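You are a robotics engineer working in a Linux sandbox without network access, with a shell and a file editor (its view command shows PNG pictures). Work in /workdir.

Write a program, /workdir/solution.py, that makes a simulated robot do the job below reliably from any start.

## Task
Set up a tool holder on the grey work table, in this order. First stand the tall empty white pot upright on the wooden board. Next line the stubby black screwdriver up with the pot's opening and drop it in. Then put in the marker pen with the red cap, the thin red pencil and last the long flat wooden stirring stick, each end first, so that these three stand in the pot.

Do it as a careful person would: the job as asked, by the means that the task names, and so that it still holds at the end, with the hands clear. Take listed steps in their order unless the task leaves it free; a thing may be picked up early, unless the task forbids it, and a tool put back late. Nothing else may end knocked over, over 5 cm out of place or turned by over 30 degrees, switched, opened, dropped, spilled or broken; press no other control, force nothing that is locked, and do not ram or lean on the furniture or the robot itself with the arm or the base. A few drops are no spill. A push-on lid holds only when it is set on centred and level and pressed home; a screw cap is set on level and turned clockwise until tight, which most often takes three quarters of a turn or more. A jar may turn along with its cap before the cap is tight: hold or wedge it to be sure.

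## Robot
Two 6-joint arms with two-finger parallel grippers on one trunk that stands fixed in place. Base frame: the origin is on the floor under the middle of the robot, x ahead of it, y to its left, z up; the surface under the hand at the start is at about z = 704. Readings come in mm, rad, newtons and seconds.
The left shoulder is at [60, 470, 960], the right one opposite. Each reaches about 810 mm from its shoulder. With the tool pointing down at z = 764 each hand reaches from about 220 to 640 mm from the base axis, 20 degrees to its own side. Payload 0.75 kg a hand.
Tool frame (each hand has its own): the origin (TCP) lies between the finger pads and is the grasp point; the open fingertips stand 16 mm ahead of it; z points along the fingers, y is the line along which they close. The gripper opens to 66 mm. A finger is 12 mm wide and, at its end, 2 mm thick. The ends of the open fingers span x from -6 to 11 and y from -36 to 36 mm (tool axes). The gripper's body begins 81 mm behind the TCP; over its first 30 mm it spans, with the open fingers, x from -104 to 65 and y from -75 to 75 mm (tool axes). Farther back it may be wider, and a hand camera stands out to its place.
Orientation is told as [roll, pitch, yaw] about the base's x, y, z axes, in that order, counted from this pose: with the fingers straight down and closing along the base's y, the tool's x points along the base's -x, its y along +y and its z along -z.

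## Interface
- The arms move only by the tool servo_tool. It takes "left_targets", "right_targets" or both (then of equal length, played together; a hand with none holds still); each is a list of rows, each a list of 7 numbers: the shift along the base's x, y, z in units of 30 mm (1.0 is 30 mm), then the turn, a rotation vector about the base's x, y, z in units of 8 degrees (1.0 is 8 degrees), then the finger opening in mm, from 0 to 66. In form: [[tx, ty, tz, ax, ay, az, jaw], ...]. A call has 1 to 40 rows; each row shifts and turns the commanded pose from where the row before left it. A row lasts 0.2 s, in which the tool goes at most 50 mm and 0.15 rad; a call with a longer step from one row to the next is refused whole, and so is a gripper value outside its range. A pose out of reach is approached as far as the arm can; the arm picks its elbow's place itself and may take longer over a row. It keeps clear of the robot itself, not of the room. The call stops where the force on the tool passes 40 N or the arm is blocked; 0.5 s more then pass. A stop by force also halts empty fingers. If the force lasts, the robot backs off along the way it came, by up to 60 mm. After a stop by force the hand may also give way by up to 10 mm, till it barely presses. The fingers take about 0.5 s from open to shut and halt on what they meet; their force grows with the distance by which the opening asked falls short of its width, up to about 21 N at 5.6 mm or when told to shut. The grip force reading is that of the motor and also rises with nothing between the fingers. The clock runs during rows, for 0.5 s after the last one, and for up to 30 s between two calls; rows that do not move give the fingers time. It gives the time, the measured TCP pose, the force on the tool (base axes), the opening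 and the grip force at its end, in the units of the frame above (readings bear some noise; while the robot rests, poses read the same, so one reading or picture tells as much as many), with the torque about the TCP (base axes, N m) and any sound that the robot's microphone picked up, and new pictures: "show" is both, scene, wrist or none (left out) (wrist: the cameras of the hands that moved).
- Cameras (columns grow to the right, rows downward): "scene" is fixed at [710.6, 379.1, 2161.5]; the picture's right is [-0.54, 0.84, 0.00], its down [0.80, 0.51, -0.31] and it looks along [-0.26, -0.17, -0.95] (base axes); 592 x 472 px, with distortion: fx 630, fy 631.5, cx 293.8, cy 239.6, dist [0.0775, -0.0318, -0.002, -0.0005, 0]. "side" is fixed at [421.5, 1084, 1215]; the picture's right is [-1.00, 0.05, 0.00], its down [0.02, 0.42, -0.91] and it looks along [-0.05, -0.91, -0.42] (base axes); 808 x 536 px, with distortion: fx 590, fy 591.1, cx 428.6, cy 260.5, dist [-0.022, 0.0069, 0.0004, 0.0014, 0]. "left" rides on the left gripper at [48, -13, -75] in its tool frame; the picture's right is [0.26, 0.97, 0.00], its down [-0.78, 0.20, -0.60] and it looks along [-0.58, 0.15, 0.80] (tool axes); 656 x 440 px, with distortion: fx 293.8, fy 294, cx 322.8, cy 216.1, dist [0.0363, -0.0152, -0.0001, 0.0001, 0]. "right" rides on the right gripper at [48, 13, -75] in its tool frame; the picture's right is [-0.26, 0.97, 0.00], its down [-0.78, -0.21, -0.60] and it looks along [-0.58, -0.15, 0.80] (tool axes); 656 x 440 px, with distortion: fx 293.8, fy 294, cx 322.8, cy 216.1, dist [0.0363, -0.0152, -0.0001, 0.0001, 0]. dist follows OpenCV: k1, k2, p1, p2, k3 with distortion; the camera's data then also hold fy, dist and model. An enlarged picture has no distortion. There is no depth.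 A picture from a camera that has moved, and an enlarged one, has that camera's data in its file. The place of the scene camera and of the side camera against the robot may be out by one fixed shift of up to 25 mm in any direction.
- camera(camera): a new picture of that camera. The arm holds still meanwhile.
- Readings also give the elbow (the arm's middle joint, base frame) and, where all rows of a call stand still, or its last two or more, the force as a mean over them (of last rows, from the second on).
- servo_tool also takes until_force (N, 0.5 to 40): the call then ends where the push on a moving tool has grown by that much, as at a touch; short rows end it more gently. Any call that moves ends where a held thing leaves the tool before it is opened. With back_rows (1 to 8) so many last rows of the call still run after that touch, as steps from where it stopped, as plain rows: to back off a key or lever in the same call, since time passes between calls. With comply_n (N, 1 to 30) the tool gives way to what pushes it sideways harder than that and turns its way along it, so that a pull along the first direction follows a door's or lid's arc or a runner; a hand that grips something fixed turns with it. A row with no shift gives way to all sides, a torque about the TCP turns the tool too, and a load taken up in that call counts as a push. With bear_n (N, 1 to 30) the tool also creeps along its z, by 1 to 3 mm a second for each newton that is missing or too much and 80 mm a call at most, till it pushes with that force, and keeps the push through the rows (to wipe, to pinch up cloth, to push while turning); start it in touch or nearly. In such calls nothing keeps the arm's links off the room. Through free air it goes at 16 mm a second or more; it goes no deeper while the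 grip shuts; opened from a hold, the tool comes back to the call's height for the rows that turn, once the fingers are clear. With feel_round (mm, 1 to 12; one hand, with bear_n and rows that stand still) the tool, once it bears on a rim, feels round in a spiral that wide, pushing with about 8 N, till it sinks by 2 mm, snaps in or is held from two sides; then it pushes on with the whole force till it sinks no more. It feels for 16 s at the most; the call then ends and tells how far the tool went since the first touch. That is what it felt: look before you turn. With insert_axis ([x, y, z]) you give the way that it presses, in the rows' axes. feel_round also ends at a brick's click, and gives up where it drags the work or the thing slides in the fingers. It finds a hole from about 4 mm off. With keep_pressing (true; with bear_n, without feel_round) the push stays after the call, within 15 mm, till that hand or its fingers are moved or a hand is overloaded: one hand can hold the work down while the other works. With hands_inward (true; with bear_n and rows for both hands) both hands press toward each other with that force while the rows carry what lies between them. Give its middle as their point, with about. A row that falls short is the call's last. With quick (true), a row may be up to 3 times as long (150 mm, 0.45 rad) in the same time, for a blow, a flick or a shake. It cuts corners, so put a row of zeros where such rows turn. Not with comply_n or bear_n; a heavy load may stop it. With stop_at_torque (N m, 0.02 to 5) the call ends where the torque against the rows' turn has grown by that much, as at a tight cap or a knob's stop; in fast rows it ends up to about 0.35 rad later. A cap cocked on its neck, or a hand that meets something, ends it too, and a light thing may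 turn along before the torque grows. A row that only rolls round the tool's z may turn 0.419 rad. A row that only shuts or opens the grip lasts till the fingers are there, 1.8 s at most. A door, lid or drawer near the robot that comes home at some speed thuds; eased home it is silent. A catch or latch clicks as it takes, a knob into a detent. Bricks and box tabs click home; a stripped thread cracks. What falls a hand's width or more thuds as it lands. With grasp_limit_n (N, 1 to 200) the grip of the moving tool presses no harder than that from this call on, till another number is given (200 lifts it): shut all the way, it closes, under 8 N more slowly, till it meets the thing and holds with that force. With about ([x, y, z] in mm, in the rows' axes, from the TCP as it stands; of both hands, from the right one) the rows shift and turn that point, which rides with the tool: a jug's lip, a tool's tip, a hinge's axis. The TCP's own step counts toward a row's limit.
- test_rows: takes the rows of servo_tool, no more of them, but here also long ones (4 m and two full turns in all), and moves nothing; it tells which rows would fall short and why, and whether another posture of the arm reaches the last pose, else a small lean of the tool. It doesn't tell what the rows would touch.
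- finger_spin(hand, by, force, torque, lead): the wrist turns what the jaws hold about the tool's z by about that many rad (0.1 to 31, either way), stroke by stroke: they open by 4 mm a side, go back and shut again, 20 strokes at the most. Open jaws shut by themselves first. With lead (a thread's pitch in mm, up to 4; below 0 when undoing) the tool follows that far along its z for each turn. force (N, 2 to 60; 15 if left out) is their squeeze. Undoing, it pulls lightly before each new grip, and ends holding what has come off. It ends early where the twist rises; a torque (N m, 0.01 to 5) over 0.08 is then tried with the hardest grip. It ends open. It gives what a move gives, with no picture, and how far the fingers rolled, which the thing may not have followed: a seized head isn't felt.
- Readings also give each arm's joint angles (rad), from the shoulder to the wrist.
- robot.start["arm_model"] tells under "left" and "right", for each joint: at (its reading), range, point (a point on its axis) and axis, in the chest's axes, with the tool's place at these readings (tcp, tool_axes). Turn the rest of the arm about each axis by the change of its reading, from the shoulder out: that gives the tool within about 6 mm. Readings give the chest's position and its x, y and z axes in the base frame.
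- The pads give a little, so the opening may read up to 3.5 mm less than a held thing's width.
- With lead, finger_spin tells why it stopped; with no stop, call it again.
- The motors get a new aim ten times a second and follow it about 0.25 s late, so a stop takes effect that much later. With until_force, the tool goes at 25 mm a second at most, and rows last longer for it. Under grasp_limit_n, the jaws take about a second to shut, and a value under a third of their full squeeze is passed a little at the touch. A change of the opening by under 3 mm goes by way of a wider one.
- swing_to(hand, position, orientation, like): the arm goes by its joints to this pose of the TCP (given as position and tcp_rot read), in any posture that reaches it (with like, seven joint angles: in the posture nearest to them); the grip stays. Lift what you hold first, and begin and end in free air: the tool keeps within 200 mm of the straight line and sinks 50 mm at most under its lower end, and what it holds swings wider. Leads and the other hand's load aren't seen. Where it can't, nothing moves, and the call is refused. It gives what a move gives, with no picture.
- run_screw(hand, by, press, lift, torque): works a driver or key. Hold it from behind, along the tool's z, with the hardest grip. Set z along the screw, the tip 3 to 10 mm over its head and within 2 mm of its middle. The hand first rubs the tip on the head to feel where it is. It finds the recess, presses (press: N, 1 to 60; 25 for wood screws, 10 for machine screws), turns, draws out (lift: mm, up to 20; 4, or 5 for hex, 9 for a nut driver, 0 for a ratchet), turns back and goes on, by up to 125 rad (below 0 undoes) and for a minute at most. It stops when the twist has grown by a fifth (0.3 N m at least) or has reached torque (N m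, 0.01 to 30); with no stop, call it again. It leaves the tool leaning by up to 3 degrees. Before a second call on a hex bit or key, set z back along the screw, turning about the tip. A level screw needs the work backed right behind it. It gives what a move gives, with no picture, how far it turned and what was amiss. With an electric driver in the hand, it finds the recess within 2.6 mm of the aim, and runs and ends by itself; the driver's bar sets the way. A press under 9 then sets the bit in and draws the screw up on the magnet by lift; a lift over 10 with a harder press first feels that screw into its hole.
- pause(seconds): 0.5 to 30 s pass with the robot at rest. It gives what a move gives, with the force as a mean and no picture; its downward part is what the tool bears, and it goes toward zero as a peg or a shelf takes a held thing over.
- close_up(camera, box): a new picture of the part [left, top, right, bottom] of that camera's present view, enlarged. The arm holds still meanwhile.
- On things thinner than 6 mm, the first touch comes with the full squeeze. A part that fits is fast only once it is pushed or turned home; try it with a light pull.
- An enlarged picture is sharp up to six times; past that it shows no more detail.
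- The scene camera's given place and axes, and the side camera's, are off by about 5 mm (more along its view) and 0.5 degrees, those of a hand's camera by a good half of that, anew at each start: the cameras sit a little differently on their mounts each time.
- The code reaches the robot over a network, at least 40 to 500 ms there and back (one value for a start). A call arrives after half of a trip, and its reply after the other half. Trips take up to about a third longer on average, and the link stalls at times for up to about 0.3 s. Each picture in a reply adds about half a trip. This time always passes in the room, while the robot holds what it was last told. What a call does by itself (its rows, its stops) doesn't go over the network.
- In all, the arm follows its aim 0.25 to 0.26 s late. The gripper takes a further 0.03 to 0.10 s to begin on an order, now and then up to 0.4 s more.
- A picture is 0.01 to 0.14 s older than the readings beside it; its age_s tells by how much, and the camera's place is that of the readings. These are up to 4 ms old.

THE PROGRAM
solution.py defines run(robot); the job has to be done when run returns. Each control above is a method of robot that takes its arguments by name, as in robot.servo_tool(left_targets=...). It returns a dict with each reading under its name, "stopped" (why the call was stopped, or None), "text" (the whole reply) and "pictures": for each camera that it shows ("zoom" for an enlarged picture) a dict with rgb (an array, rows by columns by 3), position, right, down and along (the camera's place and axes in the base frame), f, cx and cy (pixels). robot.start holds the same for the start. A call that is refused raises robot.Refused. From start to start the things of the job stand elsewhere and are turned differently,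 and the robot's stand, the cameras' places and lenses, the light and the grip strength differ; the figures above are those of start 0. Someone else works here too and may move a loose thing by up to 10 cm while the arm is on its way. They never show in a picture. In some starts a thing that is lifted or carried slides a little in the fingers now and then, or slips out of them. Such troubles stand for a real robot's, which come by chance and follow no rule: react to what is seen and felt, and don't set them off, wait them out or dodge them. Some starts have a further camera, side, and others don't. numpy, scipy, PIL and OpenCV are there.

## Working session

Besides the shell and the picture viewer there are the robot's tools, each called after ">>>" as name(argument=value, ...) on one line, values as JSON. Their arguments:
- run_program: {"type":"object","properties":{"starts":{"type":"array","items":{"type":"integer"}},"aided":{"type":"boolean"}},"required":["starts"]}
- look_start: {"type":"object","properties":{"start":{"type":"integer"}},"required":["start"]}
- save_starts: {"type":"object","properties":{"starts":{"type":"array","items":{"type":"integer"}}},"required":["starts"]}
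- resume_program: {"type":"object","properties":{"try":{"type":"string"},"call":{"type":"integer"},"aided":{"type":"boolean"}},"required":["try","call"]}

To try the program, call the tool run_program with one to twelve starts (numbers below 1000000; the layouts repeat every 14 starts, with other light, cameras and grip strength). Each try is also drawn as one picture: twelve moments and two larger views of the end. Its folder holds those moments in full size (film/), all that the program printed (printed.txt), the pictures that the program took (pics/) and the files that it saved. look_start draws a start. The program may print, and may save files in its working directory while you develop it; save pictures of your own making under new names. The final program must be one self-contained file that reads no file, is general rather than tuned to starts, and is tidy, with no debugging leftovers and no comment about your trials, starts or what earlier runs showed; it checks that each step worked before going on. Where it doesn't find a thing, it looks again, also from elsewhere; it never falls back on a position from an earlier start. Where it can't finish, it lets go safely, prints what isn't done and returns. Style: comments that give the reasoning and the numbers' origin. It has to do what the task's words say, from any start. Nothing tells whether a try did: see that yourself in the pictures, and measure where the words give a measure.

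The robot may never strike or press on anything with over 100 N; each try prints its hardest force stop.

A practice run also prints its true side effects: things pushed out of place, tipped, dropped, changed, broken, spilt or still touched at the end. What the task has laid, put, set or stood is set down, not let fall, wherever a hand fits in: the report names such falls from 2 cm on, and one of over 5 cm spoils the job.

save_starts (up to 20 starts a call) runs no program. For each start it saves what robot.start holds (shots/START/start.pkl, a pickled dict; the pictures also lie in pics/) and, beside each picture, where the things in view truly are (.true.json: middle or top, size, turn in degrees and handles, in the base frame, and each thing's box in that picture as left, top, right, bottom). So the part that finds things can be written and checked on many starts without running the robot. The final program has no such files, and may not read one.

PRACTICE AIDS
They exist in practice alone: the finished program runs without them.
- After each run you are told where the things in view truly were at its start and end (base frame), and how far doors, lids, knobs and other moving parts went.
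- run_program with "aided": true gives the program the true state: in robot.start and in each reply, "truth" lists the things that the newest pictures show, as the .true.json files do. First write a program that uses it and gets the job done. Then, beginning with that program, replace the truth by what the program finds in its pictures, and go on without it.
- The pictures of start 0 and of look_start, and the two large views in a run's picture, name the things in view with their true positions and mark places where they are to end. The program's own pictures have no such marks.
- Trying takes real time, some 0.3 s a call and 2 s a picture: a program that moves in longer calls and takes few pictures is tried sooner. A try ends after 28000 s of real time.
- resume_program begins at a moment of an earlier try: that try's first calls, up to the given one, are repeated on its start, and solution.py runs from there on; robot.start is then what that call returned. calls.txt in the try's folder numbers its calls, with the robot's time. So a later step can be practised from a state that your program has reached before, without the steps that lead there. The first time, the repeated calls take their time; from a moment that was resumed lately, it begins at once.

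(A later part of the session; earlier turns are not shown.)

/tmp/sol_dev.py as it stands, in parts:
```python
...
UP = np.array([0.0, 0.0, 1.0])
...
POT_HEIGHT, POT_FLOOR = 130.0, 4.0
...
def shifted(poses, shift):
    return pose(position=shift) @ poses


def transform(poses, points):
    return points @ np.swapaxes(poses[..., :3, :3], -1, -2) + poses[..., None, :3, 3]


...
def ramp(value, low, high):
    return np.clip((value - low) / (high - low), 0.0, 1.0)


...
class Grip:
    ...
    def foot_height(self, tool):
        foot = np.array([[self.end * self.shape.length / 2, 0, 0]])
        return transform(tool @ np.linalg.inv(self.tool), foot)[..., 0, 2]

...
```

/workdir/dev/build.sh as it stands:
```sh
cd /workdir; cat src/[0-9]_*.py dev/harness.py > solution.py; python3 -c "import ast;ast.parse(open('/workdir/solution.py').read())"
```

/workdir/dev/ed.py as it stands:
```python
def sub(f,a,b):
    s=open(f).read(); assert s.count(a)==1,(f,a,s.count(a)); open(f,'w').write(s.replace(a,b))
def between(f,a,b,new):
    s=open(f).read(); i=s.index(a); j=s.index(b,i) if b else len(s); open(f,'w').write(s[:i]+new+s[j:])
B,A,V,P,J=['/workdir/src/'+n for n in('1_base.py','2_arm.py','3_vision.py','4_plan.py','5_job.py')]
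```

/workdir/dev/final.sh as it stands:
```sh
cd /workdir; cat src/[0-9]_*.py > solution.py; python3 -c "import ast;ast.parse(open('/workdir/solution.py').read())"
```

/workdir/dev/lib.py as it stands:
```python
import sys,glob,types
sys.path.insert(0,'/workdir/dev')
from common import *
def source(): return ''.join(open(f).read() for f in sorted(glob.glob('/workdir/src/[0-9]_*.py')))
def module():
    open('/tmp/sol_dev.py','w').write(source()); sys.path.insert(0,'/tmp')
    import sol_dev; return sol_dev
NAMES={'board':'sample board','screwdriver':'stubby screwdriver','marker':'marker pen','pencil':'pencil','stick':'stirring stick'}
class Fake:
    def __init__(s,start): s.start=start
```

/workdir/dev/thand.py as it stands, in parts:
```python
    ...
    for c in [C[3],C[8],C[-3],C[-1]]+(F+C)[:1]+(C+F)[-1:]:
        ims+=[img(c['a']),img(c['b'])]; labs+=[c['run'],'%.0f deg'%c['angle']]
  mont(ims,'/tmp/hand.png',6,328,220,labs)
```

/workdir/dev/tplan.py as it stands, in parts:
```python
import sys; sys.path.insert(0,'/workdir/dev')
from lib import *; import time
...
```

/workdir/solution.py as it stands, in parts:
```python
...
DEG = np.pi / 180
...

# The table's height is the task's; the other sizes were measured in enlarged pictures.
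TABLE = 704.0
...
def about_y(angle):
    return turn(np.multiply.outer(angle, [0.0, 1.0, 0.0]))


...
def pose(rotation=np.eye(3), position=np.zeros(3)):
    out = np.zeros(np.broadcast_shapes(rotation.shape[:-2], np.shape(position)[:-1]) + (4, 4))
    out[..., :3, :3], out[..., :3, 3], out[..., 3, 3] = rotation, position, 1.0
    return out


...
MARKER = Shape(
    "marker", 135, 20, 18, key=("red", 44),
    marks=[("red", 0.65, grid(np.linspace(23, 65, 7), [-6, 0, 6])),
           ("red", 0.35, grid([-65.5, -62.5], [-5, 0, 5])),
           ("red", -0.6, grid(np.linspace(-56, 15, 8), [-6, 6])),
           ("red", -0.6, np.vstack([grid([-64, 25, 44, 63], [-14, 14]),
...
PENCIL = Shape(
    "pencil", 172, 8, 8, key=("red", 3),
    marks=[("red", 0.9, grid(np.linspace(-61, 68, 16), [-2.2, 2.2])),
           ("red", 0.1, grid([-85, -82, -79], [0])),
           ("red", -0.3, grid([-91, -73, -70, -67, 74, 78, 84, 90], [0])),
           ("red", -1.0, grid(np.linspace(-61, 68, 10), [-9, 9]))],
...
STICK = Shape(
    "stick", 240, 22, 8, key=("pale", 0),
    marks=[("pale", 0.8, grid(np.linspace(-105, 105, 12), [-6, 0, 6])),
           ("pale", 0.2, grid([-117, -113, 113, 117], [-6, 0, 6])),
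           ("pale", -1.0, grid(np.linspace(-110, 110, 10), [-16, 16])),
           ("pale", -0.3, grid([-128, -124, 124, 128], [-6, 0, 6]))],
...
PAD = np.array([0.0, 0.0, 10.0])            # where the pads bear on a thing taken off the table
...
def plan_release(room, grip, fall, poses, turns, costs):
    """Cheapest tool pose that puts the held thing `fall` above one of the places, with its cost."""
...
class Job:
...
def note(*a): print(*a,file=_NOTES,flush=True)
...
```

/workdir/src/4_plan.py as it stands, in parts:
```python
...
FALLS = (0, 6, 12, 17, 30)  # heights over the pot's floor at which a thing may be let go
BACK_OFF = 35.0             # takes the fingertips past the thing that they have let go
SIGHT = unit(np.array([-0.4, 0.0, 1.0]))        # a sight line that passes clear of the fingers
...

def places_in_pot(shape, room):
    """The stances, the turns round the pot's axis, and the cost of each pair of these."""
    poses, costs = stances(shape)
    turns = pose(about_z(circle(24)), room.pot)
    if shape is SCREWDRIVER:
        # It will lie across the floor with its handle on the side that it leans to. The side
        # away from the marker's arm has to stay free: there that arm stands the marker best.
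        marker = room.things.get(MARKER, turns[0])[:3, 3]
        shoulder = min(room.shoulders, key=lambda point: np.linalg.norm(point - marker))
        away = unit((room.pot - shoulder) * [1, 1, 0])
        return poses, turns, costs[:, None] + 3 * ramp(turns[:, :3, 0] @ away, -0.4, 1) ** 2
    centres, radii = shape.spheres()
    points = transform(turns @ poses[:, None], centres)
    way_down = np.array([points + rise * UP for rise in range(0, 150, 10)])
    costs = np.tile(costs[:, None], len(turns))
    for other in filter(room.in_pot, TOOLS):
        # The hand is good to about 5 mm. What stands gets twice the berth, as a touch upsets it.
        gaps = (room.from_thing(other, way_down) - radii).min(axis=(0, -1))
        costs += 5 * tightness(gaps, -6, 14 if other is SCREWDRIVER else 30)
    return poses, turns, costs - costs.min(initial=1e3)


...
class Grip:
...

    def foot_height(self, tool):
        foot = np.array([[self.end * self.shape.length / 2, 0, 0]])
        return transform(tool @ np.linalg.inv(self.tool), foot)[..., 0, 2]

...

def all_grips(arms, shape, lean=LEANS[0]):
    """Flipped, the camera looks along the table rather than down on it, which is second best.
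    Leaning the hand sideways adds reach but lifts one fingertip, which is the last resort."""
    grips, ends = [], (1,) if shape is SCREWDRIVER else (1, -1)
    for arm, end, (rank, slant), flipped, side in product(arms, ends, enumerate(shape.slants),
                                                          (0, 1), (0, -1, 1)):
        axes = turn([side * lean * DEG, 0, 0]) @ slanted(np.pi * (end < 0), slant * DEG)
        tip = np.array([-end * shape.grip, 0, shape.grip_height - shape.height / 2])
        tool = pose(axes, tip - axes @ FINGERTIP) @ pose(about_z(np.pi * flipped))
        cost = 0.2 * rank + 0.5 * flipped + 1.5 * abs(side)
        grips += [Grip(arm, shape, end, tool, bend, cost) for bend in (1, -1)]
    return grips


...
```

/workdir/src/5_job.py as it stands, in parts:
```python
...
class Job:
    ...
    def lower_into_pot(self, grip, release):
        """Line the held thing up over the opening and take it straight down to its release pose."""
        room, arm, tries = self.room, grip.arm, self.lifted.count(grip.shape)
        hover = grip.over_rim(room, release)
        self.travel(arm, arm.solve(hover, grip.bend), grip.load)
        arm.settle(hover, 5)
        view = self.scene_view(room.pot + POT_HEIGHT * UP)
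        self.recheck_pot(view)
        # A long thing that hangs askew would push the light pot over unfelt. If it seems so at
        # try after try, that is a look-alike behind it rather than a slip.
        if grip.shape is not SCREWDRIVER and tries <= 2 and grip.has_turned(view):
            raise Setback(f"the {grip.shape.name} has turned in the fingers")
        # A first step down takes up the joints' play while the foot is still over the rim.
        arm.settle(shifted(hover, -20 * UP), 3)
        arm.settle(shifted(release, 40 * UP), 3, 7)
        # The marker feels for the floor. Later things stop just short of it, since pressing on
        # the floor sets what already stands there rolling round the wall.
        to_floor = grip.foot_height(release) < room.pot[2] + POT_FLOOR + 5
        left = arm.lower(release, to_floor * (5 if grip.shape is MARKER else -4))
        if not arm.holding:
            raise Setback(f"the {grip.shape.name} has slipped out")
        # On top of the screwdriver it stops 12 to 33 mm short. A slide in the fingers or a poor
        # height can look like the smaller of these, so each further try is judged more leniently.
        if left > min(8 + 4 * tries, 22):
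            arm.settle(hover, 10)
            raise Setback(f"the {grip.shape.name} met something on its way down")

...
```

View /tmp/v.png

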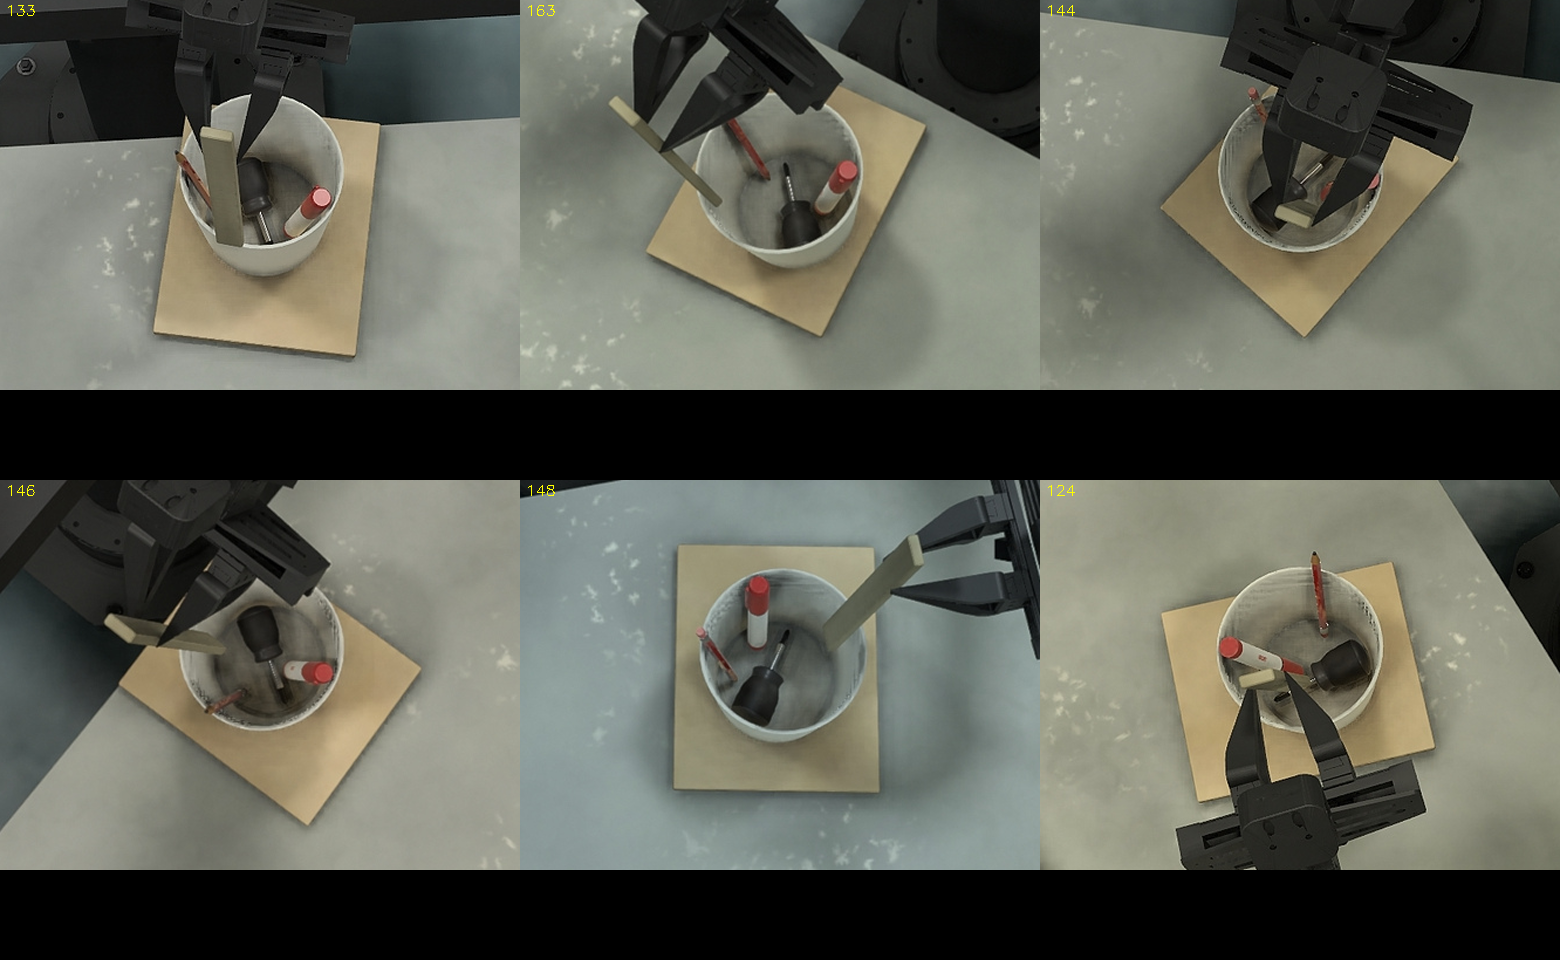

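```bash
cd /workdir; mkdir -p bak/src_050; cp src/*.py bak/src_050/; nproc; sh dev/final.sh
(seq 0 13 | OMP_NUM_THREADS=1 OPENBLAS_NUM_THREADS=1 xargs -P 7 -I{} sh -c 'python3 dev/tplan.py {} > /tmp/old_{}.txt 2>&1')
cat > /tmp/e.py <<'EOF'
import sys; sys.path.insert(0,'/workdir/dev')
from ed import *
sub(P,'''BACK_OFF = 35.0 ''','''LAST_DESCENT = 40.0         # straight down to its place: the lying screwdriver's height and 7 mm
BACK_OFF = 35.0 ''')
sub(P,'''def places_in_pot(shape, room):
''','''def way_in(pot, foot, rise):
    """Shift from a thing's place in the pot to where it passes, `rise` higher, on its way in.

    Its foot enters by the middle of the opening, so that it misses the rim even if the thing
    has swung by 15 degrees in the fingers, and moves over to its place only within the pot.
    """
    return rise * UP + (pot - foot) * [1, 1, 0] * ramp(rise, LAST_DESCENT, POT_HEIGHT + 10)


def places_in_pot(shape, room):
''')
sub(P,'''    way_down = np.array([points + rise * UP for rise in range(0, 150, 10)])
''','''    way_down = np.array([points + way_in(room.pot, points[..., -1:, :], rise)
                         for rise in range(0, 150, 10)])
''')
between(P,'''    def foot_height(self, tool):''','''def all_grips''','''    def foot(self, tool):
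        end = np.array([[self.end * self.shape.length / 2, 0, 0]])
        return transform(tool @ np.linalg.inv(self.tool), end)[..., 0, :]

    def over_rim(self, room, release):
        """The pose on the way to the release pose at which the thing's foot clears the rim."""
        foot = self.foot(release)
        rise = room.pot[2] + POT_HEIGHT + 35 - foot[..., 2:]
        return shifted(release, way_in(room.pot, foot, rise))


''')
sub(J,'''shifted(release, 40 * UP), 3, 7)''','''shifted(release, LAST_DESCENT * UP), 3, 7)''')
sub(J,'''grip.foot_height(release) <''','''grip.foot(release)[2] <''')
sub(J,'''over the opening and take it straight down to its''','''over the opening and take it down to its''')
EOF
python3 /tmp/e.py && sh dev/final.sh && python3 dev/lint.py
(seq 0 13 | OMP_NUM_THREADS=1 OPENBLAS_NUM_THREADS=1 xargs -P 7 -I{} sh -c 'python3 dev/tplan.py {} > /tmp/new_{}.txt 2>&1')
for i in $(seq 0 13); do echo "-- $i"; paste <(sed 's/\[[^]]*\]//g; s/  */ /g' /tmp/old_$i.txt | tail -n +2| cut -c1-75) <(sed 's/\[[^]]*\]//g; s/  */ /g' /tmp/new_$i.txt| tail -n +2 | cut -c1-75); done
```

```text
2
unused global run
unused function run
-- 0
 regrip? 3.6 3.5 (array(), array())	 regrip? 3.6 3.5 (array(), array())
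 scr r c3.61 slant 35 cl 1 tilt 20 az -75 roll 60 z 129 gap 15 foot 199 6.7	 scr r c3.61 slant 35 cl 1 tilt 20 az -180 roll 60 z 129 gap 15 foot 186 5.
 regrip? 2.6 1.5 (array(), array())	 regrip? 2.6 1.3 (array(), array())
 mar r c1.14 slant 38 cl 29 tilt 10 az 60 roll 0 z 72 gap 7 foot 7 20.7s	 mar r c0.96 slant 38 cl 29 tilt 10 az 45 roll 0 z 72 gap 7 foot 7 22.1s
 pen r c2.30 slant -22 cl 99 tilt 10 az -150 roll 90 z 89 gap 7 foot 19 2.6	 pen r c2.31 slant -22 cl 99 tilt 10 az -105 roll 90 z 89 gap 7 foot 19 2.6
 sti l c0.95 slant 13 cl 293 tilt 8 az 165 roll 0 z 123 gap 37 foot 13 2.7s	 sti l c1.20 slant 13 cl 293 tilt 8 az -60 roll 15 z 123 gap 20 foot 13 4.7
-- 1
 scr r c1.48 slant 35 cl 53 tilt 20 az -45 roll 30 z 119 gap 16 foot 178 1.	 scr r c1.48 slant 35 cl 53 tilt 20 az -45 roll 30 z 119 gap 16 foot 178 1.
 regrip? 6.8 1.6 (array(), array())	 regrip? 6.8 1.6 (array(), array())
 mar r c0.81 slant 38 cl 30 tilt 10 az 90 roll 0 z 72 gap 7 foot 7 28.3s	 mar r c0.81 slant 38 cl 30 tilt 10 az 90 roll 0 z 72 gap 7 foot 7 29.5s
 pen r c1.79 slant -45 cl 107 tilt 13 az -150 roll 75 z 89 gap 8 foot 17 1.	 pen r c1.79 slant -45 cl 107 tilt 13 az -150 roll 75 z 89 gap 8 foot 17 1.
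 sti l c0.29 slant 22 cl 206 tilt 8 az -0 roll 0 z 123 gap 20 foot 8 2.4s	 sti l c0.26 slant 22 cl 206 tilt 8 az -0 roll 0 z 123 gap 20 foot 8 2.7s
-- 2
 scr r c1.70 slant 35 cl 43 tilt 20 az -180 roll 60 z 129 gap 15 foot 197 2	 scr r c1.70 slant 35 cl 43 tilt 20 az -60 roll 60 z 129 gap 15 foot 208 2.
 mar l c1.85 slant -38 cl 26 tilt 10 az 45 roll 0 z 72 gap 7 foot 7 5.7s	 mar r c1.26 slant -38 cl 26 tilt 10 az 75 roll 0 z 72 gap 7 foot 7 3.3s
 pen r c0.61 slant 30 cl 97 tilt 10 az -90 roll 90 z 89 gap 8 foot 21 1.9s	 pen r c0.61 slant 30 cl 97 tilt 10 az -150 roll 90 z 89 gap 8 foot 21 2.0s
 sti l c0.62 slant 22 cl 249 tilt 8 az 90 roll 0 z 123 gap 44 foot 12 2.5s	 sti l c0.66 slant 22 cl 249 tilt 9 az 165 roll 0 z 123 gap 28 foot 13 2.3s
-- 3
 scr r c1.33 slant 35 cl 36 tilt 20 az 165 roll 30 z 119 gap 16 foot 182 2.	 scr r c1.33 slant 35 cl 36 tilt 20 az -75 roll 30 z 119 gap 16 foot 196 1.
 mar r c1.16 slant 38 cl 36 tilt 10 az 30 roll 0 z 72 gap 7 foot 7 2.3s	 mar r c1.22 slant 45 cl 29 tilt 10 az 60 roll 0 z 72 gap 7 foot 7 1.9s
 pen r c0.49 slant 30 cl 155 tilt 10 az -120 roll 90 z 89 gap 8 foot 19 2.8	 pen r c0.52 slant 30 cl 155 tilt 10 az -150 roll 90 z 89 gap 8 foot 19 2.7
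 sti l c0.51 slant 30 cl 205 tilt 8 az -75 roll 0 z 123 gap 29 foot 13 3.6s	 sti l c0.47 slant 22 cl 202 tilt 8 az 165 roll 0 z 123 gap 38 foot 13 3.5s
-- 4
 scr r c0.98 slant 35 cl 41 tilt 20 az -45 roll 0 z 109 gap 16 foot 236 1.4	 scr r c0.90 slant 35 cl 41 tilt 20 az 150 roll 0 z 109 gap 16 foot 208 1.4
 mar r c2.28 slant -45 cl 25 tilt 10 az 90 roll 0 z 72 gap 7 foot 7 2.2s	 mar r c2.28 slant -45 cl 25 tilt 10 az 15 roll 0 z 72 gap 7 foot 7 2.0s
 pen r c0.44 slant 30 cl 258 tilt 10 az -120 roll 90 z 89 gap 8 foot 19 3.0	 pen r c0.46 slant 30 cl 258 tilt 10 az -135 roll 90 z 89 gap 8 foot 19 3.0
 sti l c0.22 slant 22 cl 280 tilt 9 az 180 roll 0 z 123 gap 29 foot 13 2.4s	 sti l c0.34 slant 22 cl 280 tilt 8 az -90 roll 0 z 123 gap 27 foot 13 2.5s
-- 5
 scr r c2.42 slant 44 cl 12 tilt 20 az 165 roll 75 z 129 gap 18 foot 218 2.	 scr r c2.41 slant 44 cl 12 tilt 20 az 165 roll 75 z 129 gap 18 foot 218 2.
 mar l c1.43 slant -38 cl 13 tilt 10 az 30 roll 0 z 72 gap 7 foot 7 4.3s	 mar l c1.43 slant -38 cl 13 tilt 10 az 30 roll 0 z 72 gap 7 foot 7 4.6s
 pen r c1.14 slant 30 cl 45 tilt 10 az -90 roll 75 z 89 gap 8 foot 22 2.0s	 pen r c1.14 slant 30 cl 45 tilt 10 az -90 roll 75 z 89 gap 8 foot 22 2.3s
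 sti l c0.19 slant 22 cl 253 tilt 8 az 75 roll 0 z 123 gap 44 foot 12 2.5s	 sti l c0.19 slant 22 cl 253 tilt 8 az 75 roll 0 z 123 gap 44 foot 12 2.5s
-- 6
 scr r c0.84 slant 35 cl 69 tilt 20 az -75 roll 0 z 109 gap 16 foot 173 1.3	 scr r c0.82 slant 35 cl 69 tilt 20 az -75 roll 0 z 109 gap 16 foot 173 1.6
 regrip? 6.1 1.2 (array(), array())	 regrip? 6.1 1.2 (array(), array())
 mar r c0.93 slant 38 cl 79 tilt 10 az 150 roll 0 z 72 gap 7 foot 7 24.4s	 mar r c0.93 slant 38 cl 79 tilt 10 az 150 roll 0 z 72 gap 7 foot 7 25.0s
 pen r c1.39 slant -30 cl 18 tilt 10 az 15 roll 0 z 89 gap 16 foot 15 1.9s	 pen r c1.39 slant -30 cl 18 tilt 10 az 15 roll 0 z 89 gap 16 foot 15 1.8s
 sti l c1.29 slant 30 cl 78 tilt 8 az 90 roll 0 z 123 gap 46 foot 7 5.2s	 sti l c1.27 slant 30 cl 78 tilt 8 az 90 roll 0 z 123 gap 46 foot 7 5.2s
-- 7
 scr l c1.59 slant -35 cl 26 tilt 20 az -165 roll 0 z 109 gap 16 foot 162 1	 scr l c1.58 slant -35 cl 26 tilt 20 az 180 roll 0 z 109 gap 16 foot 156 2.
 mar l c1.73 slant -38 cl 12 tilt 10 az 60 roll 0 z 72 gap 7 foot 7 2.9s	 mar l c1.74 slant -38 cl 12 tilt 10 az 45 roll 0 z 72 gap 7 foot 7 3.2s
 pen r c0.59 slant 30 cl 192 tilt 10 az -90 roll 90 z 89 gap 8 foot 19 2.1s	 pen r c0.65 slant 30 cl 192 tilt 10 az -75 roll 90 z 89 gap 8 foot 22 2.0s
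 sti l c0.65 slant 30 cl 218 tilt 10 az -15 roll 0 z 123 gap 22 foot 16 2.9	 sti l c0.29 slant 22 cl 210 tilt 8 az 90 roll 0 z 123 gap 44 foot 12 2.4s
-- 8
 scr r c1.75 slant 35 cl 95 tilt 20 az -45 roll 60 z 129 gap 15 foot 254 2.	 scr r c1.73 slant 35 cl 95 tilt 20 az -45 roll 60 z 129 gap 15 foot 254 2.
 regrip? 5.3 inf None	 regrip? 4.7 inf None
 mar r c5.28 slant 45 cl 9 tilt 8 az -165 roll 0 z 89 gap 5 foot 13 29.5s	 mar r c4.67 slant -31 cl 13 tilt 8 az 75 roll 15 z 78 gap 9 foot 6 26.0s
 pen r c1.99 slant 38 cl 52 tilt 10 az -105 roll 60 z 89 gap 9 foot 13 1.8s	 pen r c1.19 slant 38 cl 52 tilt 13 az -165 roll 75 z 89 gap 7 foot 18 0.5s
 sti l c0.94 slant 13 cl 166 tilt 9 az 90 roll 0 z 123 gap 42 foot 13 0.5s	 sti l c2.30 slant 13 cl 166 tilt 8 az 0 roll 15 z 123 gap 19 foot 8 1.7s
-- 9
 scr r c2.10 slant 25 cl 11 tilt 20 az 150 roll 30 z 129 gap 17 foot 150 2.	 scr r c2.10 slant 25 cl 11 tilt 20 az 150 roll 30 z 129 gap 17 foot 150 2.
 regrip? 3.2 1.2 (array(), array())	 regrip? 3.2 1.2 (array(), array())
 mar r c0.84 slant 38 cl 78 tilt 10 az 15 roll 0 z 72 gap 7 foot 7 17.2s	 mar r c0.84 slant 38 cl 78 tilt 10 az 15 roll 0 z 72 gap 7 foot 7 17.9s
 pen r c0.48 slant 30 cl 24 tilt 10 az -135 roll 90 z 89 gap 8 foot 19 3.0s	 pen r c0.53 slant 30 cl 24 tilt 10 az -120 roll 90 z 89 gap 8 foot 21 3.2s
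 sti l c0.27 slant 22 cl 227 tilt 8 az -90 roll 0 z 123 gap 27 foot 13 1.9s	 sti l c0.31 slant 22 cl 227 tilt 9 az 75 roll 0 z 123 gap 44 foot 11 1.5s
-- 10
 scr r c1.95 slant 35 cl 8 tilt 20 az 165 roll 0 z 109 gap 16 foot 230 2.2s	 scr r c1.95 slant 35 cl 8 tilt 20 az 165 roll 0 z 109 gap 16 foot 230 2.1s
 mar r c1.35 slant 38 cl 127 tilt 10 az -60 roll 0 z 72 gap 7 foot 7 2.8s	 mar r c1.35 slant 38 cl 127 tilt 10 az -60 roll 0 z 72 gap 7 foot 7 2.4s
 pen r c0.80 slant 30 cl 28 tilt 10 az 90 roll 0 z 89 gap 16 foot 13 2.2s	 pen r c0.80 slant 30 cl 28 tilt 10 az 90 roll 0 z 89 gap 16 foot 13 2.3s
 sti l c2.17 slant 22 cl 259 tilt 12 az 60 roll 15 z 122 gap 21 foot 13 19.	 sti l c1.71 slant 13 cl 252 tilt 8 az -105 roll 15 z 123 gap 18 foot 12 15
-- 11
 scr r c1.75 slant 35 cl 82 tilt 20 az 165 roll 15 z 109 gap 12 foot 188 2.	 scr r c1.72 slant 35 cl 82 tilt 20 az -60 roll 15 z 109 gap 12 foot 196 2.
 mar r c1.20 slant 45 cl 79 tilt 10 az 30 roll 0 z 72 gap 7 foot 7 3.2s	 mar r c1.20 slant 45 cl 79 tilt 10 az 75 roll 0 z 72 gap 7 foot 7 3.3s
 pen r c0.50 slant 30 cl 235 tilt 10 az -120 roll 90 z 89 gap 8 foot 19 2.0	 pen r c0.53 slant 30 cl 235 tilt 10 az -135 roll 90 z 89 gap 8 foot 19 2.2
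 sti l c0.82 slant 30 cl 84 tilt 10 az -75 roll 0 z 123 gap 28 foot 13 3.0s	 sti l c0.74 slant 30 cl 84 tilt 9 az 165 roll 0 z 123 gap 41 foot 13 2.4s
-- 12
 scr r c2.20 slant -25 cl 130 tilt 20 az -75 roll 30 z 129 gap 17 foot 190 	 scr r c2.12 slant -25 cl 130 tilt 20 az -60 roll 15 z 119 gap 13 foot 182 
 regrip? 2.9 1.3 (array(), array())	 mar r c2.29 slant 36 cl 28 tilt 10 az 75 roll 15 z 72 gap 7 foot 7 1.1s
 mar r c1.07 slant 45 cl 25 tilt 10 az 60 roll 0 z 72 gap 7 foot 7 8.3s	 pen r c0.44 slant 30 cl 78 tilt 10 az -135 roll 90 z 89 gap 8 foot 19 0.6s
 pen r c0.45 slant 30 cl 78 tilt 10 az -150 roll 75 z 89 gap 8 foot 19 0.4s	 sti l c0.31 slant 22 cl 123 tilt 9 az 165 roll 0 z 123 gap 44 foot 13 1.0s
 sti l c0.44 slant 22 cl 123 tilt 8 az 165 roll 0 z 123 gap 38 foot 13 0.7s	
-- 13
 scr r c1.24 slant 35 cl 26 tilt 20 az 150 roll 30 z 119 gap 16 foot 180 1.	 scr r c1.24 slant 35 cl 26 tilt 20 az 150 roll 30 z 119 gap 16 foot 180 1.
 mar r c1.05 slant 38 cl 12 tilt 10 az 30 roll 0 z 72 gap 7 foot 7 2.5s	 mar r c1.02 slant 38 cl 12 tilt 10 az 15 roll 0 z 72 gap 7 foot 7 1.2s
 pen r c0.46 slant 30 cl 157 tilt 10 az -135 roll 90 z 89 gap 8 foot 19 1.2	 pen r c0.48 slant 30 cl 157 tilt 10 az -105 roll 90 z 89 gap 8 foot 22 1.1
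 sti l c0.46 slant 22 cl 301 tilt 8 az -90 roll 0 z 123 gap 27 foot 13 1.4s	 sti l c0.29 slant 22 cl 301 tilt 8 az 60 roll 0 z 123 gap 44 foot 12 1.0s
```

```bash
cd /workdir; sh dev/build.sh; cat >> solution.py <<'EOF'
_lip=Job.lower_into_pot
def _lie(s,grip,release):
    rng=np.random.default_rng(int(np.asarray(s.robot.start['pictures']['left']['rgb']).sum()))
    other=(MARKER,PENCIL,None)[rng.integers(3)]; th=rng.uniform(8,14)
    if s.lifted.count(grip.shape)==1 and grip.shape in (STICK,other):
        held=np.linalg.inv(grip.tool)
        new=np.linalg.inv(pose(about_y(np.sign(held[0,3])*th*DEG),PAD)@pose(position=-PAD)@held)
        c,r=plan_release(s.room,replace(grip,tool=new),0,*places_in_pot(grip.shape,s.room))
        if c<6:
            grip.tool,release=new,r; P=r@np.linalg.inv(new); real=replace(grip,tool=np.linalg.inv(held))
            note('SKEW',grip.shape.name,'%.0f deg'%th,'cost %.1f'%c,'foot',(grip.foot(r)-s.room.pot).round(),'real',(real.foot(r)-s.room.pot).round(),'r %.0f'%np.hypot(*(real.foot(r)-s.room.pot)[:2]),'pot',s.room.pot)
    return _lip(s,grip,release)
Job.lower_into_pot=_lie
EOF
python3 -c "import ast;ast.parse(open('/workdir/solution.py').read())"
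```

```text
(no output)
```

>>> run_program(starts=[133,163,144,116,127,141,143,124,146,148,122,117], aided=true)

```text
start 133: the program ran to its end; ended at 492 s after 398 calls; force stops 0; side effects: none; picture: runs/051_start133/film.png
truly, at the start (base frame, mm): mixing pot middle [418.0, 339.0, 769.0], turned 97.0 degrees; sample board middle [345.0, 134.0, 710.0], turned 170.0 degrees; stubby screwdriver middle [305.0, -129.0, 720.0], turned -103.0 degrees; marker pen middle [389.0, -24.0, 713.0], turned 171.0 degrees; pencil middle [474.0, -193.0, 708.0], turned -103.0 degrees; stirring stick middle [359.0, 495.0, 708.0], turned -11.0 degrees
truly, at the end (base frame, mm): mixing pot middle [335.0, 126.0, 781.0], turned 101.0 degrees; sample board middle [345.0, 134.0, 710.0], turned 170.0 degrees; stubby screwdriver middle [330.0, 130.0, 736.0], turned 8.0 degrees; marker pen middle [358.0, 163.0, 787.0], turned 62.0 degrees; pencil middle [325.0, 119.0, 786.0], turned 167.0 degrees; stirring stick middle [333.0, 69.0, 840.0], turned -105.0 degrees; lifter lever middle [358.0, -600.0, 766.0], turned to 48.0 degrees (shut 48.0, open 0.0); suction lifter middle [380.0, -600.0, 760.0], turned -90.0 degrees
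truly, parts that move: lifter lever turns from 48 (shut) to 0 (open) degrees: 48 at the start, 48 to 48 on the way, 48 at the end
Setback while putting in the stick: the stick has turned in the fingers

start 163: the program ran to its end; ended at 501 s after 431 calls; force stops 0; side effects: none; picture: runs/051_start163/film.png
truly, at the start (base frame, mm): mixing pot middle [460.0, 213.0, 769.0], turned -131.0 degrees; sample board middle [442.0, -13.0, 710.0], turned 4.0 degrees; stubby screwdriver middle [335.0, -377.0, 720.0], turned -41.0 degrees; marker pen middle [554.0, -194.0, 713.0], turned -62.0 degrees; pencil middle [365.0, -202.0, 708.0], turned -49.0 degrees; stirring stick middle [411.0, 364.0, 708.0], turned -8.0 degrees
truly, at the end (base frame, mm): mixing pot middle [438.0, -2.0, 781.0], turned -120.0 degrees; sample board middle [442.0, -13.0, 710.0], turned 4.0 degrees; stubby screwdriver middle [430.0, -6.0, 737.0], turned -23.0 degrees; marker pen middle [466.0, 16.0, 786.0], turned 28.0 degrees; pencil middle [424.0, -52.0, 805.0], turned 85.0 degrees; stirring stick middle [423.0, 52.0, 838.0], turned 87.0 degrees
truly, parts that move: lifter lever turns from 48 (shut) to 0 (open) degrees: 48 at the start, 48 to 48 on the way, 48 at the end
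Setback while putting in the stick: the stick has turned in the fingers
Setback while putting in the stick: stopped (left hand): the held thing left the tool; the commanded pose is now the measured one

start 144: the program ran to its end; ended at 406 s after 325 calls; force stops 0; side effects: none; picture: runs/051_start144/film.png
truly, at the start (base frame, mm): mixing pot middle [333.0, 179.0, 769.0], turned -178.0 degrees; sample board middle [381.0, -52.0, 710.0], turned 147.0 degrees; stubby screwdriver middle [312.0, -480.0, 720.0], turned -143.0 degrees; marker pen middle [509.0, -245.0, 713.0], turned 21.0 degrees; pencil middle [476.0, -419.0, 708.0], turned -69.0 degrees; stirring stick middle [439.0, 316.0, 708.0], turned -164.0 degrees
truly, at the end (base frame, mm): mixing pot middle [403.0, -53.0, 781.0], turned -177.0 degrees; sample board middle [381.0, -52.0, 710.0], turned 147.0 degrees; stubby screwdriver middle [403.0, -60.0, 736.0], turned 137.0 degrees; marker pen middle [402.0, -11.0, 787.0], turned 104.0 degrees; pencil middle [412.0, -66.0, 787.0], turned -171.0 degrees; stirring stick middle [451.0, -44.0, 840.0], turned 40.0 degrees
truly, parts that move: lifter lever turns from 48 (shut) to 0 (open) degrees: 48 at the start, 48 to 48 on the way, 48 at the end
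Setback while putting in the marker: the marker is not where it was

start 116: the program ran to its end; ended at 467 s after 356 calls; force stops 0; side effects: none; picture: runs/051_start116/film.png
truly, at the start (base frame, mm): mixing pot middle [333.0, 179.0, 769.0], turned -178.0 degrees; sample board middle [381.0, -52.0, 710.0], turned 147.0 degrees; stubby screwdriver middle [312.0, -480.0, 720.0], turned -143.0 degrees; marker pen middle [509.0, -245.0, 713.0], turned 21.0 degrees; pencil middle [476.0, -419.0, 708.0], turned -69.0 degrees; stirring stick middle [439.0, 316.0, 708.0], turned -164.0 degrees
truly, at the end (base frame, mm): mixing pot middle [405.0, -55.0, 781.0], turned -174.0 degrees; sample board middle [381.0, -52.0, 710.0], turned 147.0 degrees; stubby screwdriver middle [406.0, -61.0, 736.0], turned 142.0 degrees; marker pen middle [411.0, -28.0, 787.0], turned 162.0 degrees; pencil middle [386.0, -61.0, 787.0], turned -50.0 degrees; stirring stick middle [462.0, -55.0, 839.0], turned -8.0 degrees
Setback while putting in the marker: the fingers missed the marker
Setback while putting in the marker: stopped in row 8 (right hand): the held thing left the tool; the commanded pose is now the measured one

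start 127: the program ran to its end; ended at 424 s after 309 calls; force stops 0; side effects: none; picture: runs/051_start127/film.png
truly, at the start (base frame, mm): mixing pot middle [471.0, 279.0, 769.0], turned -174.0 degrees; sample board middle [389.0, 36.0, 710.0], turned 98.0 degrees; stubby screwdriver middle [377.0, -335.0, 720.0], turned 61.0 degrees; marker pen middle [430.0, -120.0, 713.0], turned 0.0 degrees; pencil middle [512.0, -280.0, 708.0], turned -144.0 degrees; stirring stick middle [519.0, 475.0, 708.0], turned 123.0 degrees
truly, at the end (base frame, mm): mixing pot middle [404.0, 67.0, 781.0], turned -172.0 degrees; sample board middle [389.0, 36.0, 710.0], turned 98.0 degrees; stubby screwdriver middle [411.0, 63.0, 737.0], turned -144.0 degrees; marker pen middle [450.0, 51.0, 788.0], turned -168.0 degrees; pencil middle [391.0, 18.0, 804.0], turned -92.0 degrees; stirring stick middle [364.0, 60.0, 820.0], turned 158.0 degrees; lifter lever middle [408.0, -700.0, 766.0], turned to 48.0 degrees (shut 48.0, open 0.0); suction lifter middle [430.0, -700.0, 760.0], turned -90.0 degrees
truly, parts that move: lifter lever turns from 48 (shut) to 0 (open) degrees: 48 at the start, 48 to 48 on the way, 48 at the end

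start 141: the program ran to its end; ended at 571 s after 391 calls; force stops 0; side effects: none; picture: runs/051_start141/film.png
truly, at the start (base frame, mm): mixing pot middle [471.0, 279.0, 769.0], turned -174.0 degrees; sample board middle [389.0, 36.0, 710.0], turned 98.0 degrees; stubby screwdriver middle [377.0, -335.0, 720.0], turned 61.0 degrees; marker pen middle [430.0, -120.0, 713.0], turned 0.0 degrees; pencil middle [512.0, -280.0, 708.0], turned -144.0 degrees; stirring stick middle [519.0, 475.0, 708.0], turned 123.0 degrees
truly, at the end (base frame, mm): mixing pot middle [383.0, 13.0, 781.0], turned -168.0 degrees; sample board middle [389.0, 36.0, 710.0], turned 98.0 degrees; stubby screwdriver middle [380.0, 23.0, 734.0], turned -140.0 degrees; marker pen middle [422.0, 6.0, 787.0], turned 165.0 degrees; pencil middle [391.0, 21.0, 786.0], turned 6.0 degrees; stirring stick middle [396.0, 32.0, 820.0], turned 60.0 degrees; lifter lever middle [408.0, -700.0, 766.0], turned to 48.0 degrees (shut 48.0, open 0.0); suction lifter middle [430.0, -700.0, 760.0], turned -90.0 degrees
truly, parts that move: lifter lever turns from 48 (shut) to 0 (open) degrees: 48 at the start, 48 to 48 on the way, 48 at the end
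Setback while putting in the pencil: the pencil has turned in the fingers

start 143: the program ran to its end; ended at 612 s after 422 calls; force stops 0; side effects: none; picture: runs/051_start143/film.png
truly, at the start (base frame, mm): mixing pot middle [403.0, 213.0, 769.0], turned -82.0 degrees; sample board middle [415.0, -41.0, 710.0], turned 16.0 degrees; stubby screwdriver middle [451.0, -349.0, 720.0], turned -22.0 degrees; marker pen middle [585.0, -186.0, 713.0], turned 77.0 degrees; pencil middle [427.0, -245.0, 708.0], turned 144.0 degrees; stirring stick middle [438.0, 470.0, 708.0], turned -101.0 degrees
truly, at the end (base frame, mm): mixing pot middle [418.0, -45.0, 781.0], turned -78.0 degrees; sample board middle [415.0, -41.0, 710.0], turned 16.0 degrees; stubby screwdriver middle [415.0, -43.0, 736.0], turned -9.0 degrees; marker pen middle [452.0, -26.0, 787.0], turned -175.0 degrees; pencil middle [385.0, -85.0, 804.0], turned 38.0 degrees; stirring stick middle [437.0, -84.0, 840.0], turned 13.0 degrees; lifter lever middle [408.0, -650.0, 766.0], turned to 48.0 degrees (shut 48.0, open 0.0); suction lifter middle [430.0, -650.0, 760.0], turned -90.0 degrees
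truly, parts that move: lifter lever turns from 48 (shut) to 0 (open) degrees: 48 at the start, 48 to 48 on the way, 48 at the end
Setback while putting in the marker: the marker is not where it was
Setback while putting in the marker: stopped (right hand): the held thing left the tool; the commanded pose is now the measured one
Setback while putting in the pencil: the pencil has turned in the fingers

start 124: the program ran to its end; ended at 549 s after 374 calls; force stops 0; side effects: none; picture: runs/051_start124/film.png
truly, at the start (base frame, mm): mixing pot middle [424.0, 144.0, 769.0], turned -7.0 degrees; sample board middle [462.0, -81.0, 710.0], turned -18.0 degrees; stubby screwdriver middle [424.0, -487.0, 720.0], turned 55.0 degrees; marker pen middle [332.0, -227.0, 713.0], turned -180.0 degrees; pencil middle [351.0, -327.0, 708.0], turned 13.0 degrees; stirring stick middle [325.0, 360.0, 708.0], turned 57.0 degrees
truly, at the end (base frame, mm): mixing pot middle [465.0, -88.0, 781.0], turned 21.0 degrees; sample board middle [462.0, -81.0, 710.0], turned -18.0 degrees; stubby screwdriver middle [461.0, -86.0, 736.0], turned -17.0 degrees; marker pen middle [493.0, -56.0, 787.0], turned -132.0 degrees; pencil middle [429.0, -126.0, 805.0], turned -151.0 degrees; stirring stick middle [482.0, -130.0, 840.0], turned 108.0 degrees; lifter lever middle [358.0, -650.0, 766.0], turned to 48.0 degrees (shut 48.0, open 0.0); suction lifter middle [380.0, -650.0, 760.0], turned -90.0 degrees
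truly, parts that move: lifter lever turns from 48 (shut) to 0 (open) degrees: 48 at the start, 48 to 48 on the way, 48 at the end
Setback while putting in the marker: the marker has turned in the fingers

start 146: the program ran to its end; ended at 692 s after 451 calls; force stops 0; side effects: none; picture: runs/051_start146/film.png
truly, at the start (base frame, mm): mixing pot middle [486.0, 91.0, 769.0], turned 78.0 degrees; sample board middle [407.0, -137.0, 710.0], turned 2.0 degrees; stubby screwdriver middle [476.0, -505.0, 720.0], turned -134.0 degrees; marker pen middle [555.0, -293.0, 713.0], turned 162.0 degrees; pencil middle [361.0, -325.0, 708.0], turned -144.0 degrees; stirring stick middle [482.0, 283.0, 708.0], turned 10.0 degrees
truly, at the end (base frame, mm): mixing pot middle [387.0, -128.0, 781.0], turned 86.0 degrees; sample board middle [407.0, -137.0, 710.0], turned 2.0 degrees; stubby screwdriver middle [381.0, -132.0, 736.0], turned -20.0 degrees; marker pen middle [421.0, -117.0, 786.0], turned 14.0 degrees; pencil middle [367.0, -139.0, 788.0], turned 143.0 degrees; stirring stick middle [389.0, -73.0, 839.0], turned -105.0 degrees; lifter lever middle [408.0, -650.0, 766.0], turned to 48.0 degrees (shut 48.0, open 0.0); suction lifter middle [430.0, -650.0, 760.0], turned -90.0 degrees
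truly, parts that move: lifter lever turns from 48 (shut) to 0 (open) degrees: 48 at the start, 48 to 48 on the way, 48 at the end
Setback while putting in the pencil: the pencil has turned in the fingers
Setback while putting in the stick: the stick met something on its way down

start 148: the program ran to its end; ended at 585 s after 368 calls; force stops 0; side effects: none; picture: runs/051_start148/film.png
truly, at the start (base frame, mm): mixing pot middle [427.0, 238.0, 769.0], turned 2.0 degrees; sample board middle [550.0, 37.0, 710.0], turned -12.0 degrees; stubby screwdriver middle [390.0, -435.0, 720.0], turned 63.0 degrees; marker pen middle [458.0, -258.0, 713.0], turned 177.0 degrees; pencil middle [463.0, -198.0, 708.0], turned 5.0 degrees; stirring stick middle [550.0, 337.0, 708.0], turned -1.0 degrees
truly, at the end (base frame, mm): mixing pot middle [553.0, 43.0, 781.0], turned -3.0 degrees; sample board middle [550.0, 37.0, 710.0], turned -12.0 degrees; stubby screwdriver middle [556.0, 46.0, 736.0], turned -114.0 degrees; marker pen middle [573.0, 8.0, 788.0], turned -66.0 degrees; pencil middle [505.0, 25.0, 804.0], turned 2.0 degrees; stirring stick middle [522.0, 86.0, 835.0], turned -72.0 degrees; lifter lever middle [459.0, -700.0, 766.0], turned to 48.0 degrees (shut 48.0, open 0.0); suction lifter middle [480.0, -700.0, 760.0], turned -90.0 degrees
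truly, parts that move: lifter lever turns from 48 (shut) to 0 (open) degrees: 48 at the start, 48 to 48 on the way, 48 at the end

start 122: the program ran to its end; ended at 576 s after 443 calls; force stops 0; side effects: none; picture: runs/051_start122/film.png
truly, at the start (base frame, mm): mixing pot middle [378.0, 102.0, 769.0], turned 111.0 degrees; sample board middle [388.0, -146.0, 710.0], turned -76.0 degrees; stubby screwdriver middle [491.0, -536.0, 720.0], turned 80.0 degrees; marker pen middle [418.0, -383.0, 713.0], turned 1.0 degrees; pencil middle [384.0, -516.0, 708.0], turned -43.0 degrees; stirring stick middle [473.0, 360.0, 708.0], turned 116.0 degrees
truly, at the end (base frame, mm): mixing pot middle [375.0, -154.0, 781.0], turned 103.0 degrees; sample board middle [388.0, -146.0, 710.0], turned -76.0 degrees; stubby screwdriver middle [374.0, -150.0, 734.0], turned -27.0 degrees; marker pen middle [415.0, -144.0, 787.0], turned 14.0 degrees; pencil middle [338.0, -192.0, 805.0], turned 44.0 degrees; stirring stick middle [390.0, -100.0, 837.0], turned -102.0 degrees; lifter lever middle [359.0, -650.0, 766.0], turned to 48.0 degrees (shut 48.0, open 0.0); suction lifter middle [380.0, -650.0, 760.0], turned -90.0 degrees
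truly, parts that move: lifter lever turns from 48 (shut) to 0 (open) degrees: 48 at the start, 48 to 48 on the way, 48 at the end
Setback while putting in the screwdriver: stopped (right hand): the held thing left the tool; the commanded pose is now the measured one
Setback while putting in the marker: the marker has turned in the fingers
Setback while putting in the stick: the stick has turned in the fingers

start 117: the program ran to its end; ended at 649 s after 434 calls; force stops 0; side effects: none; picture: runs/051_start117/film.png
truly, at the start (base frame, mm): mixing pot middle [431.0, 372.0, 769.0], turned 57.0 degrees; sample board middle [465.0, 92.0, 710.0], turned -28.0 degrees; stubby screwdriver middle [465.0, -342.0, 720.0], turned -4.0 degrees; marker pen middle [380.0, -97.0, 713.0], turned 156.0 degrees; pencil middle [446.0, -285.0, 708.0], turned 175.0 degrees; stirring stick middle [397.0, 521.0, 708.0], turned 6.0 degrees
truly, at the end (base frame, mm): mixing pot middle [470.0, 75.0, 781.0], turned 49.0 degrees; sample board middle [465.0, 92.0, 710.0], turned -28.0 degrees; stubby screwdriver middle [475.0, 70.0, 734.0], turned -180.0 degrees; marker pen middle [452.0, 43.0, 787.0], turned -123.0 degrees; pencil middle [445.0, 73.0, 789.0], turned -109.0 degrees; stirring stick middle [496.0, 125.0, 838.0], turned 75.0 degrees; lifter lever middle [408.0, -700.0, 766.0], turned to 48.0 degrees (shut 48.0, open 0.0); suction lifter middle [430.0, -700.0, 760.0], turned -90.0 degrees
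truly, parts that move: lifter lever turns from 48 (shut) to 0 (open) degrees: 48 at the start, 48 to 48 on the way, 48 at the end
Setback while putting in the marker: the marker is not where it was
Setback while putting in the stick: the stick met something on its way down
```

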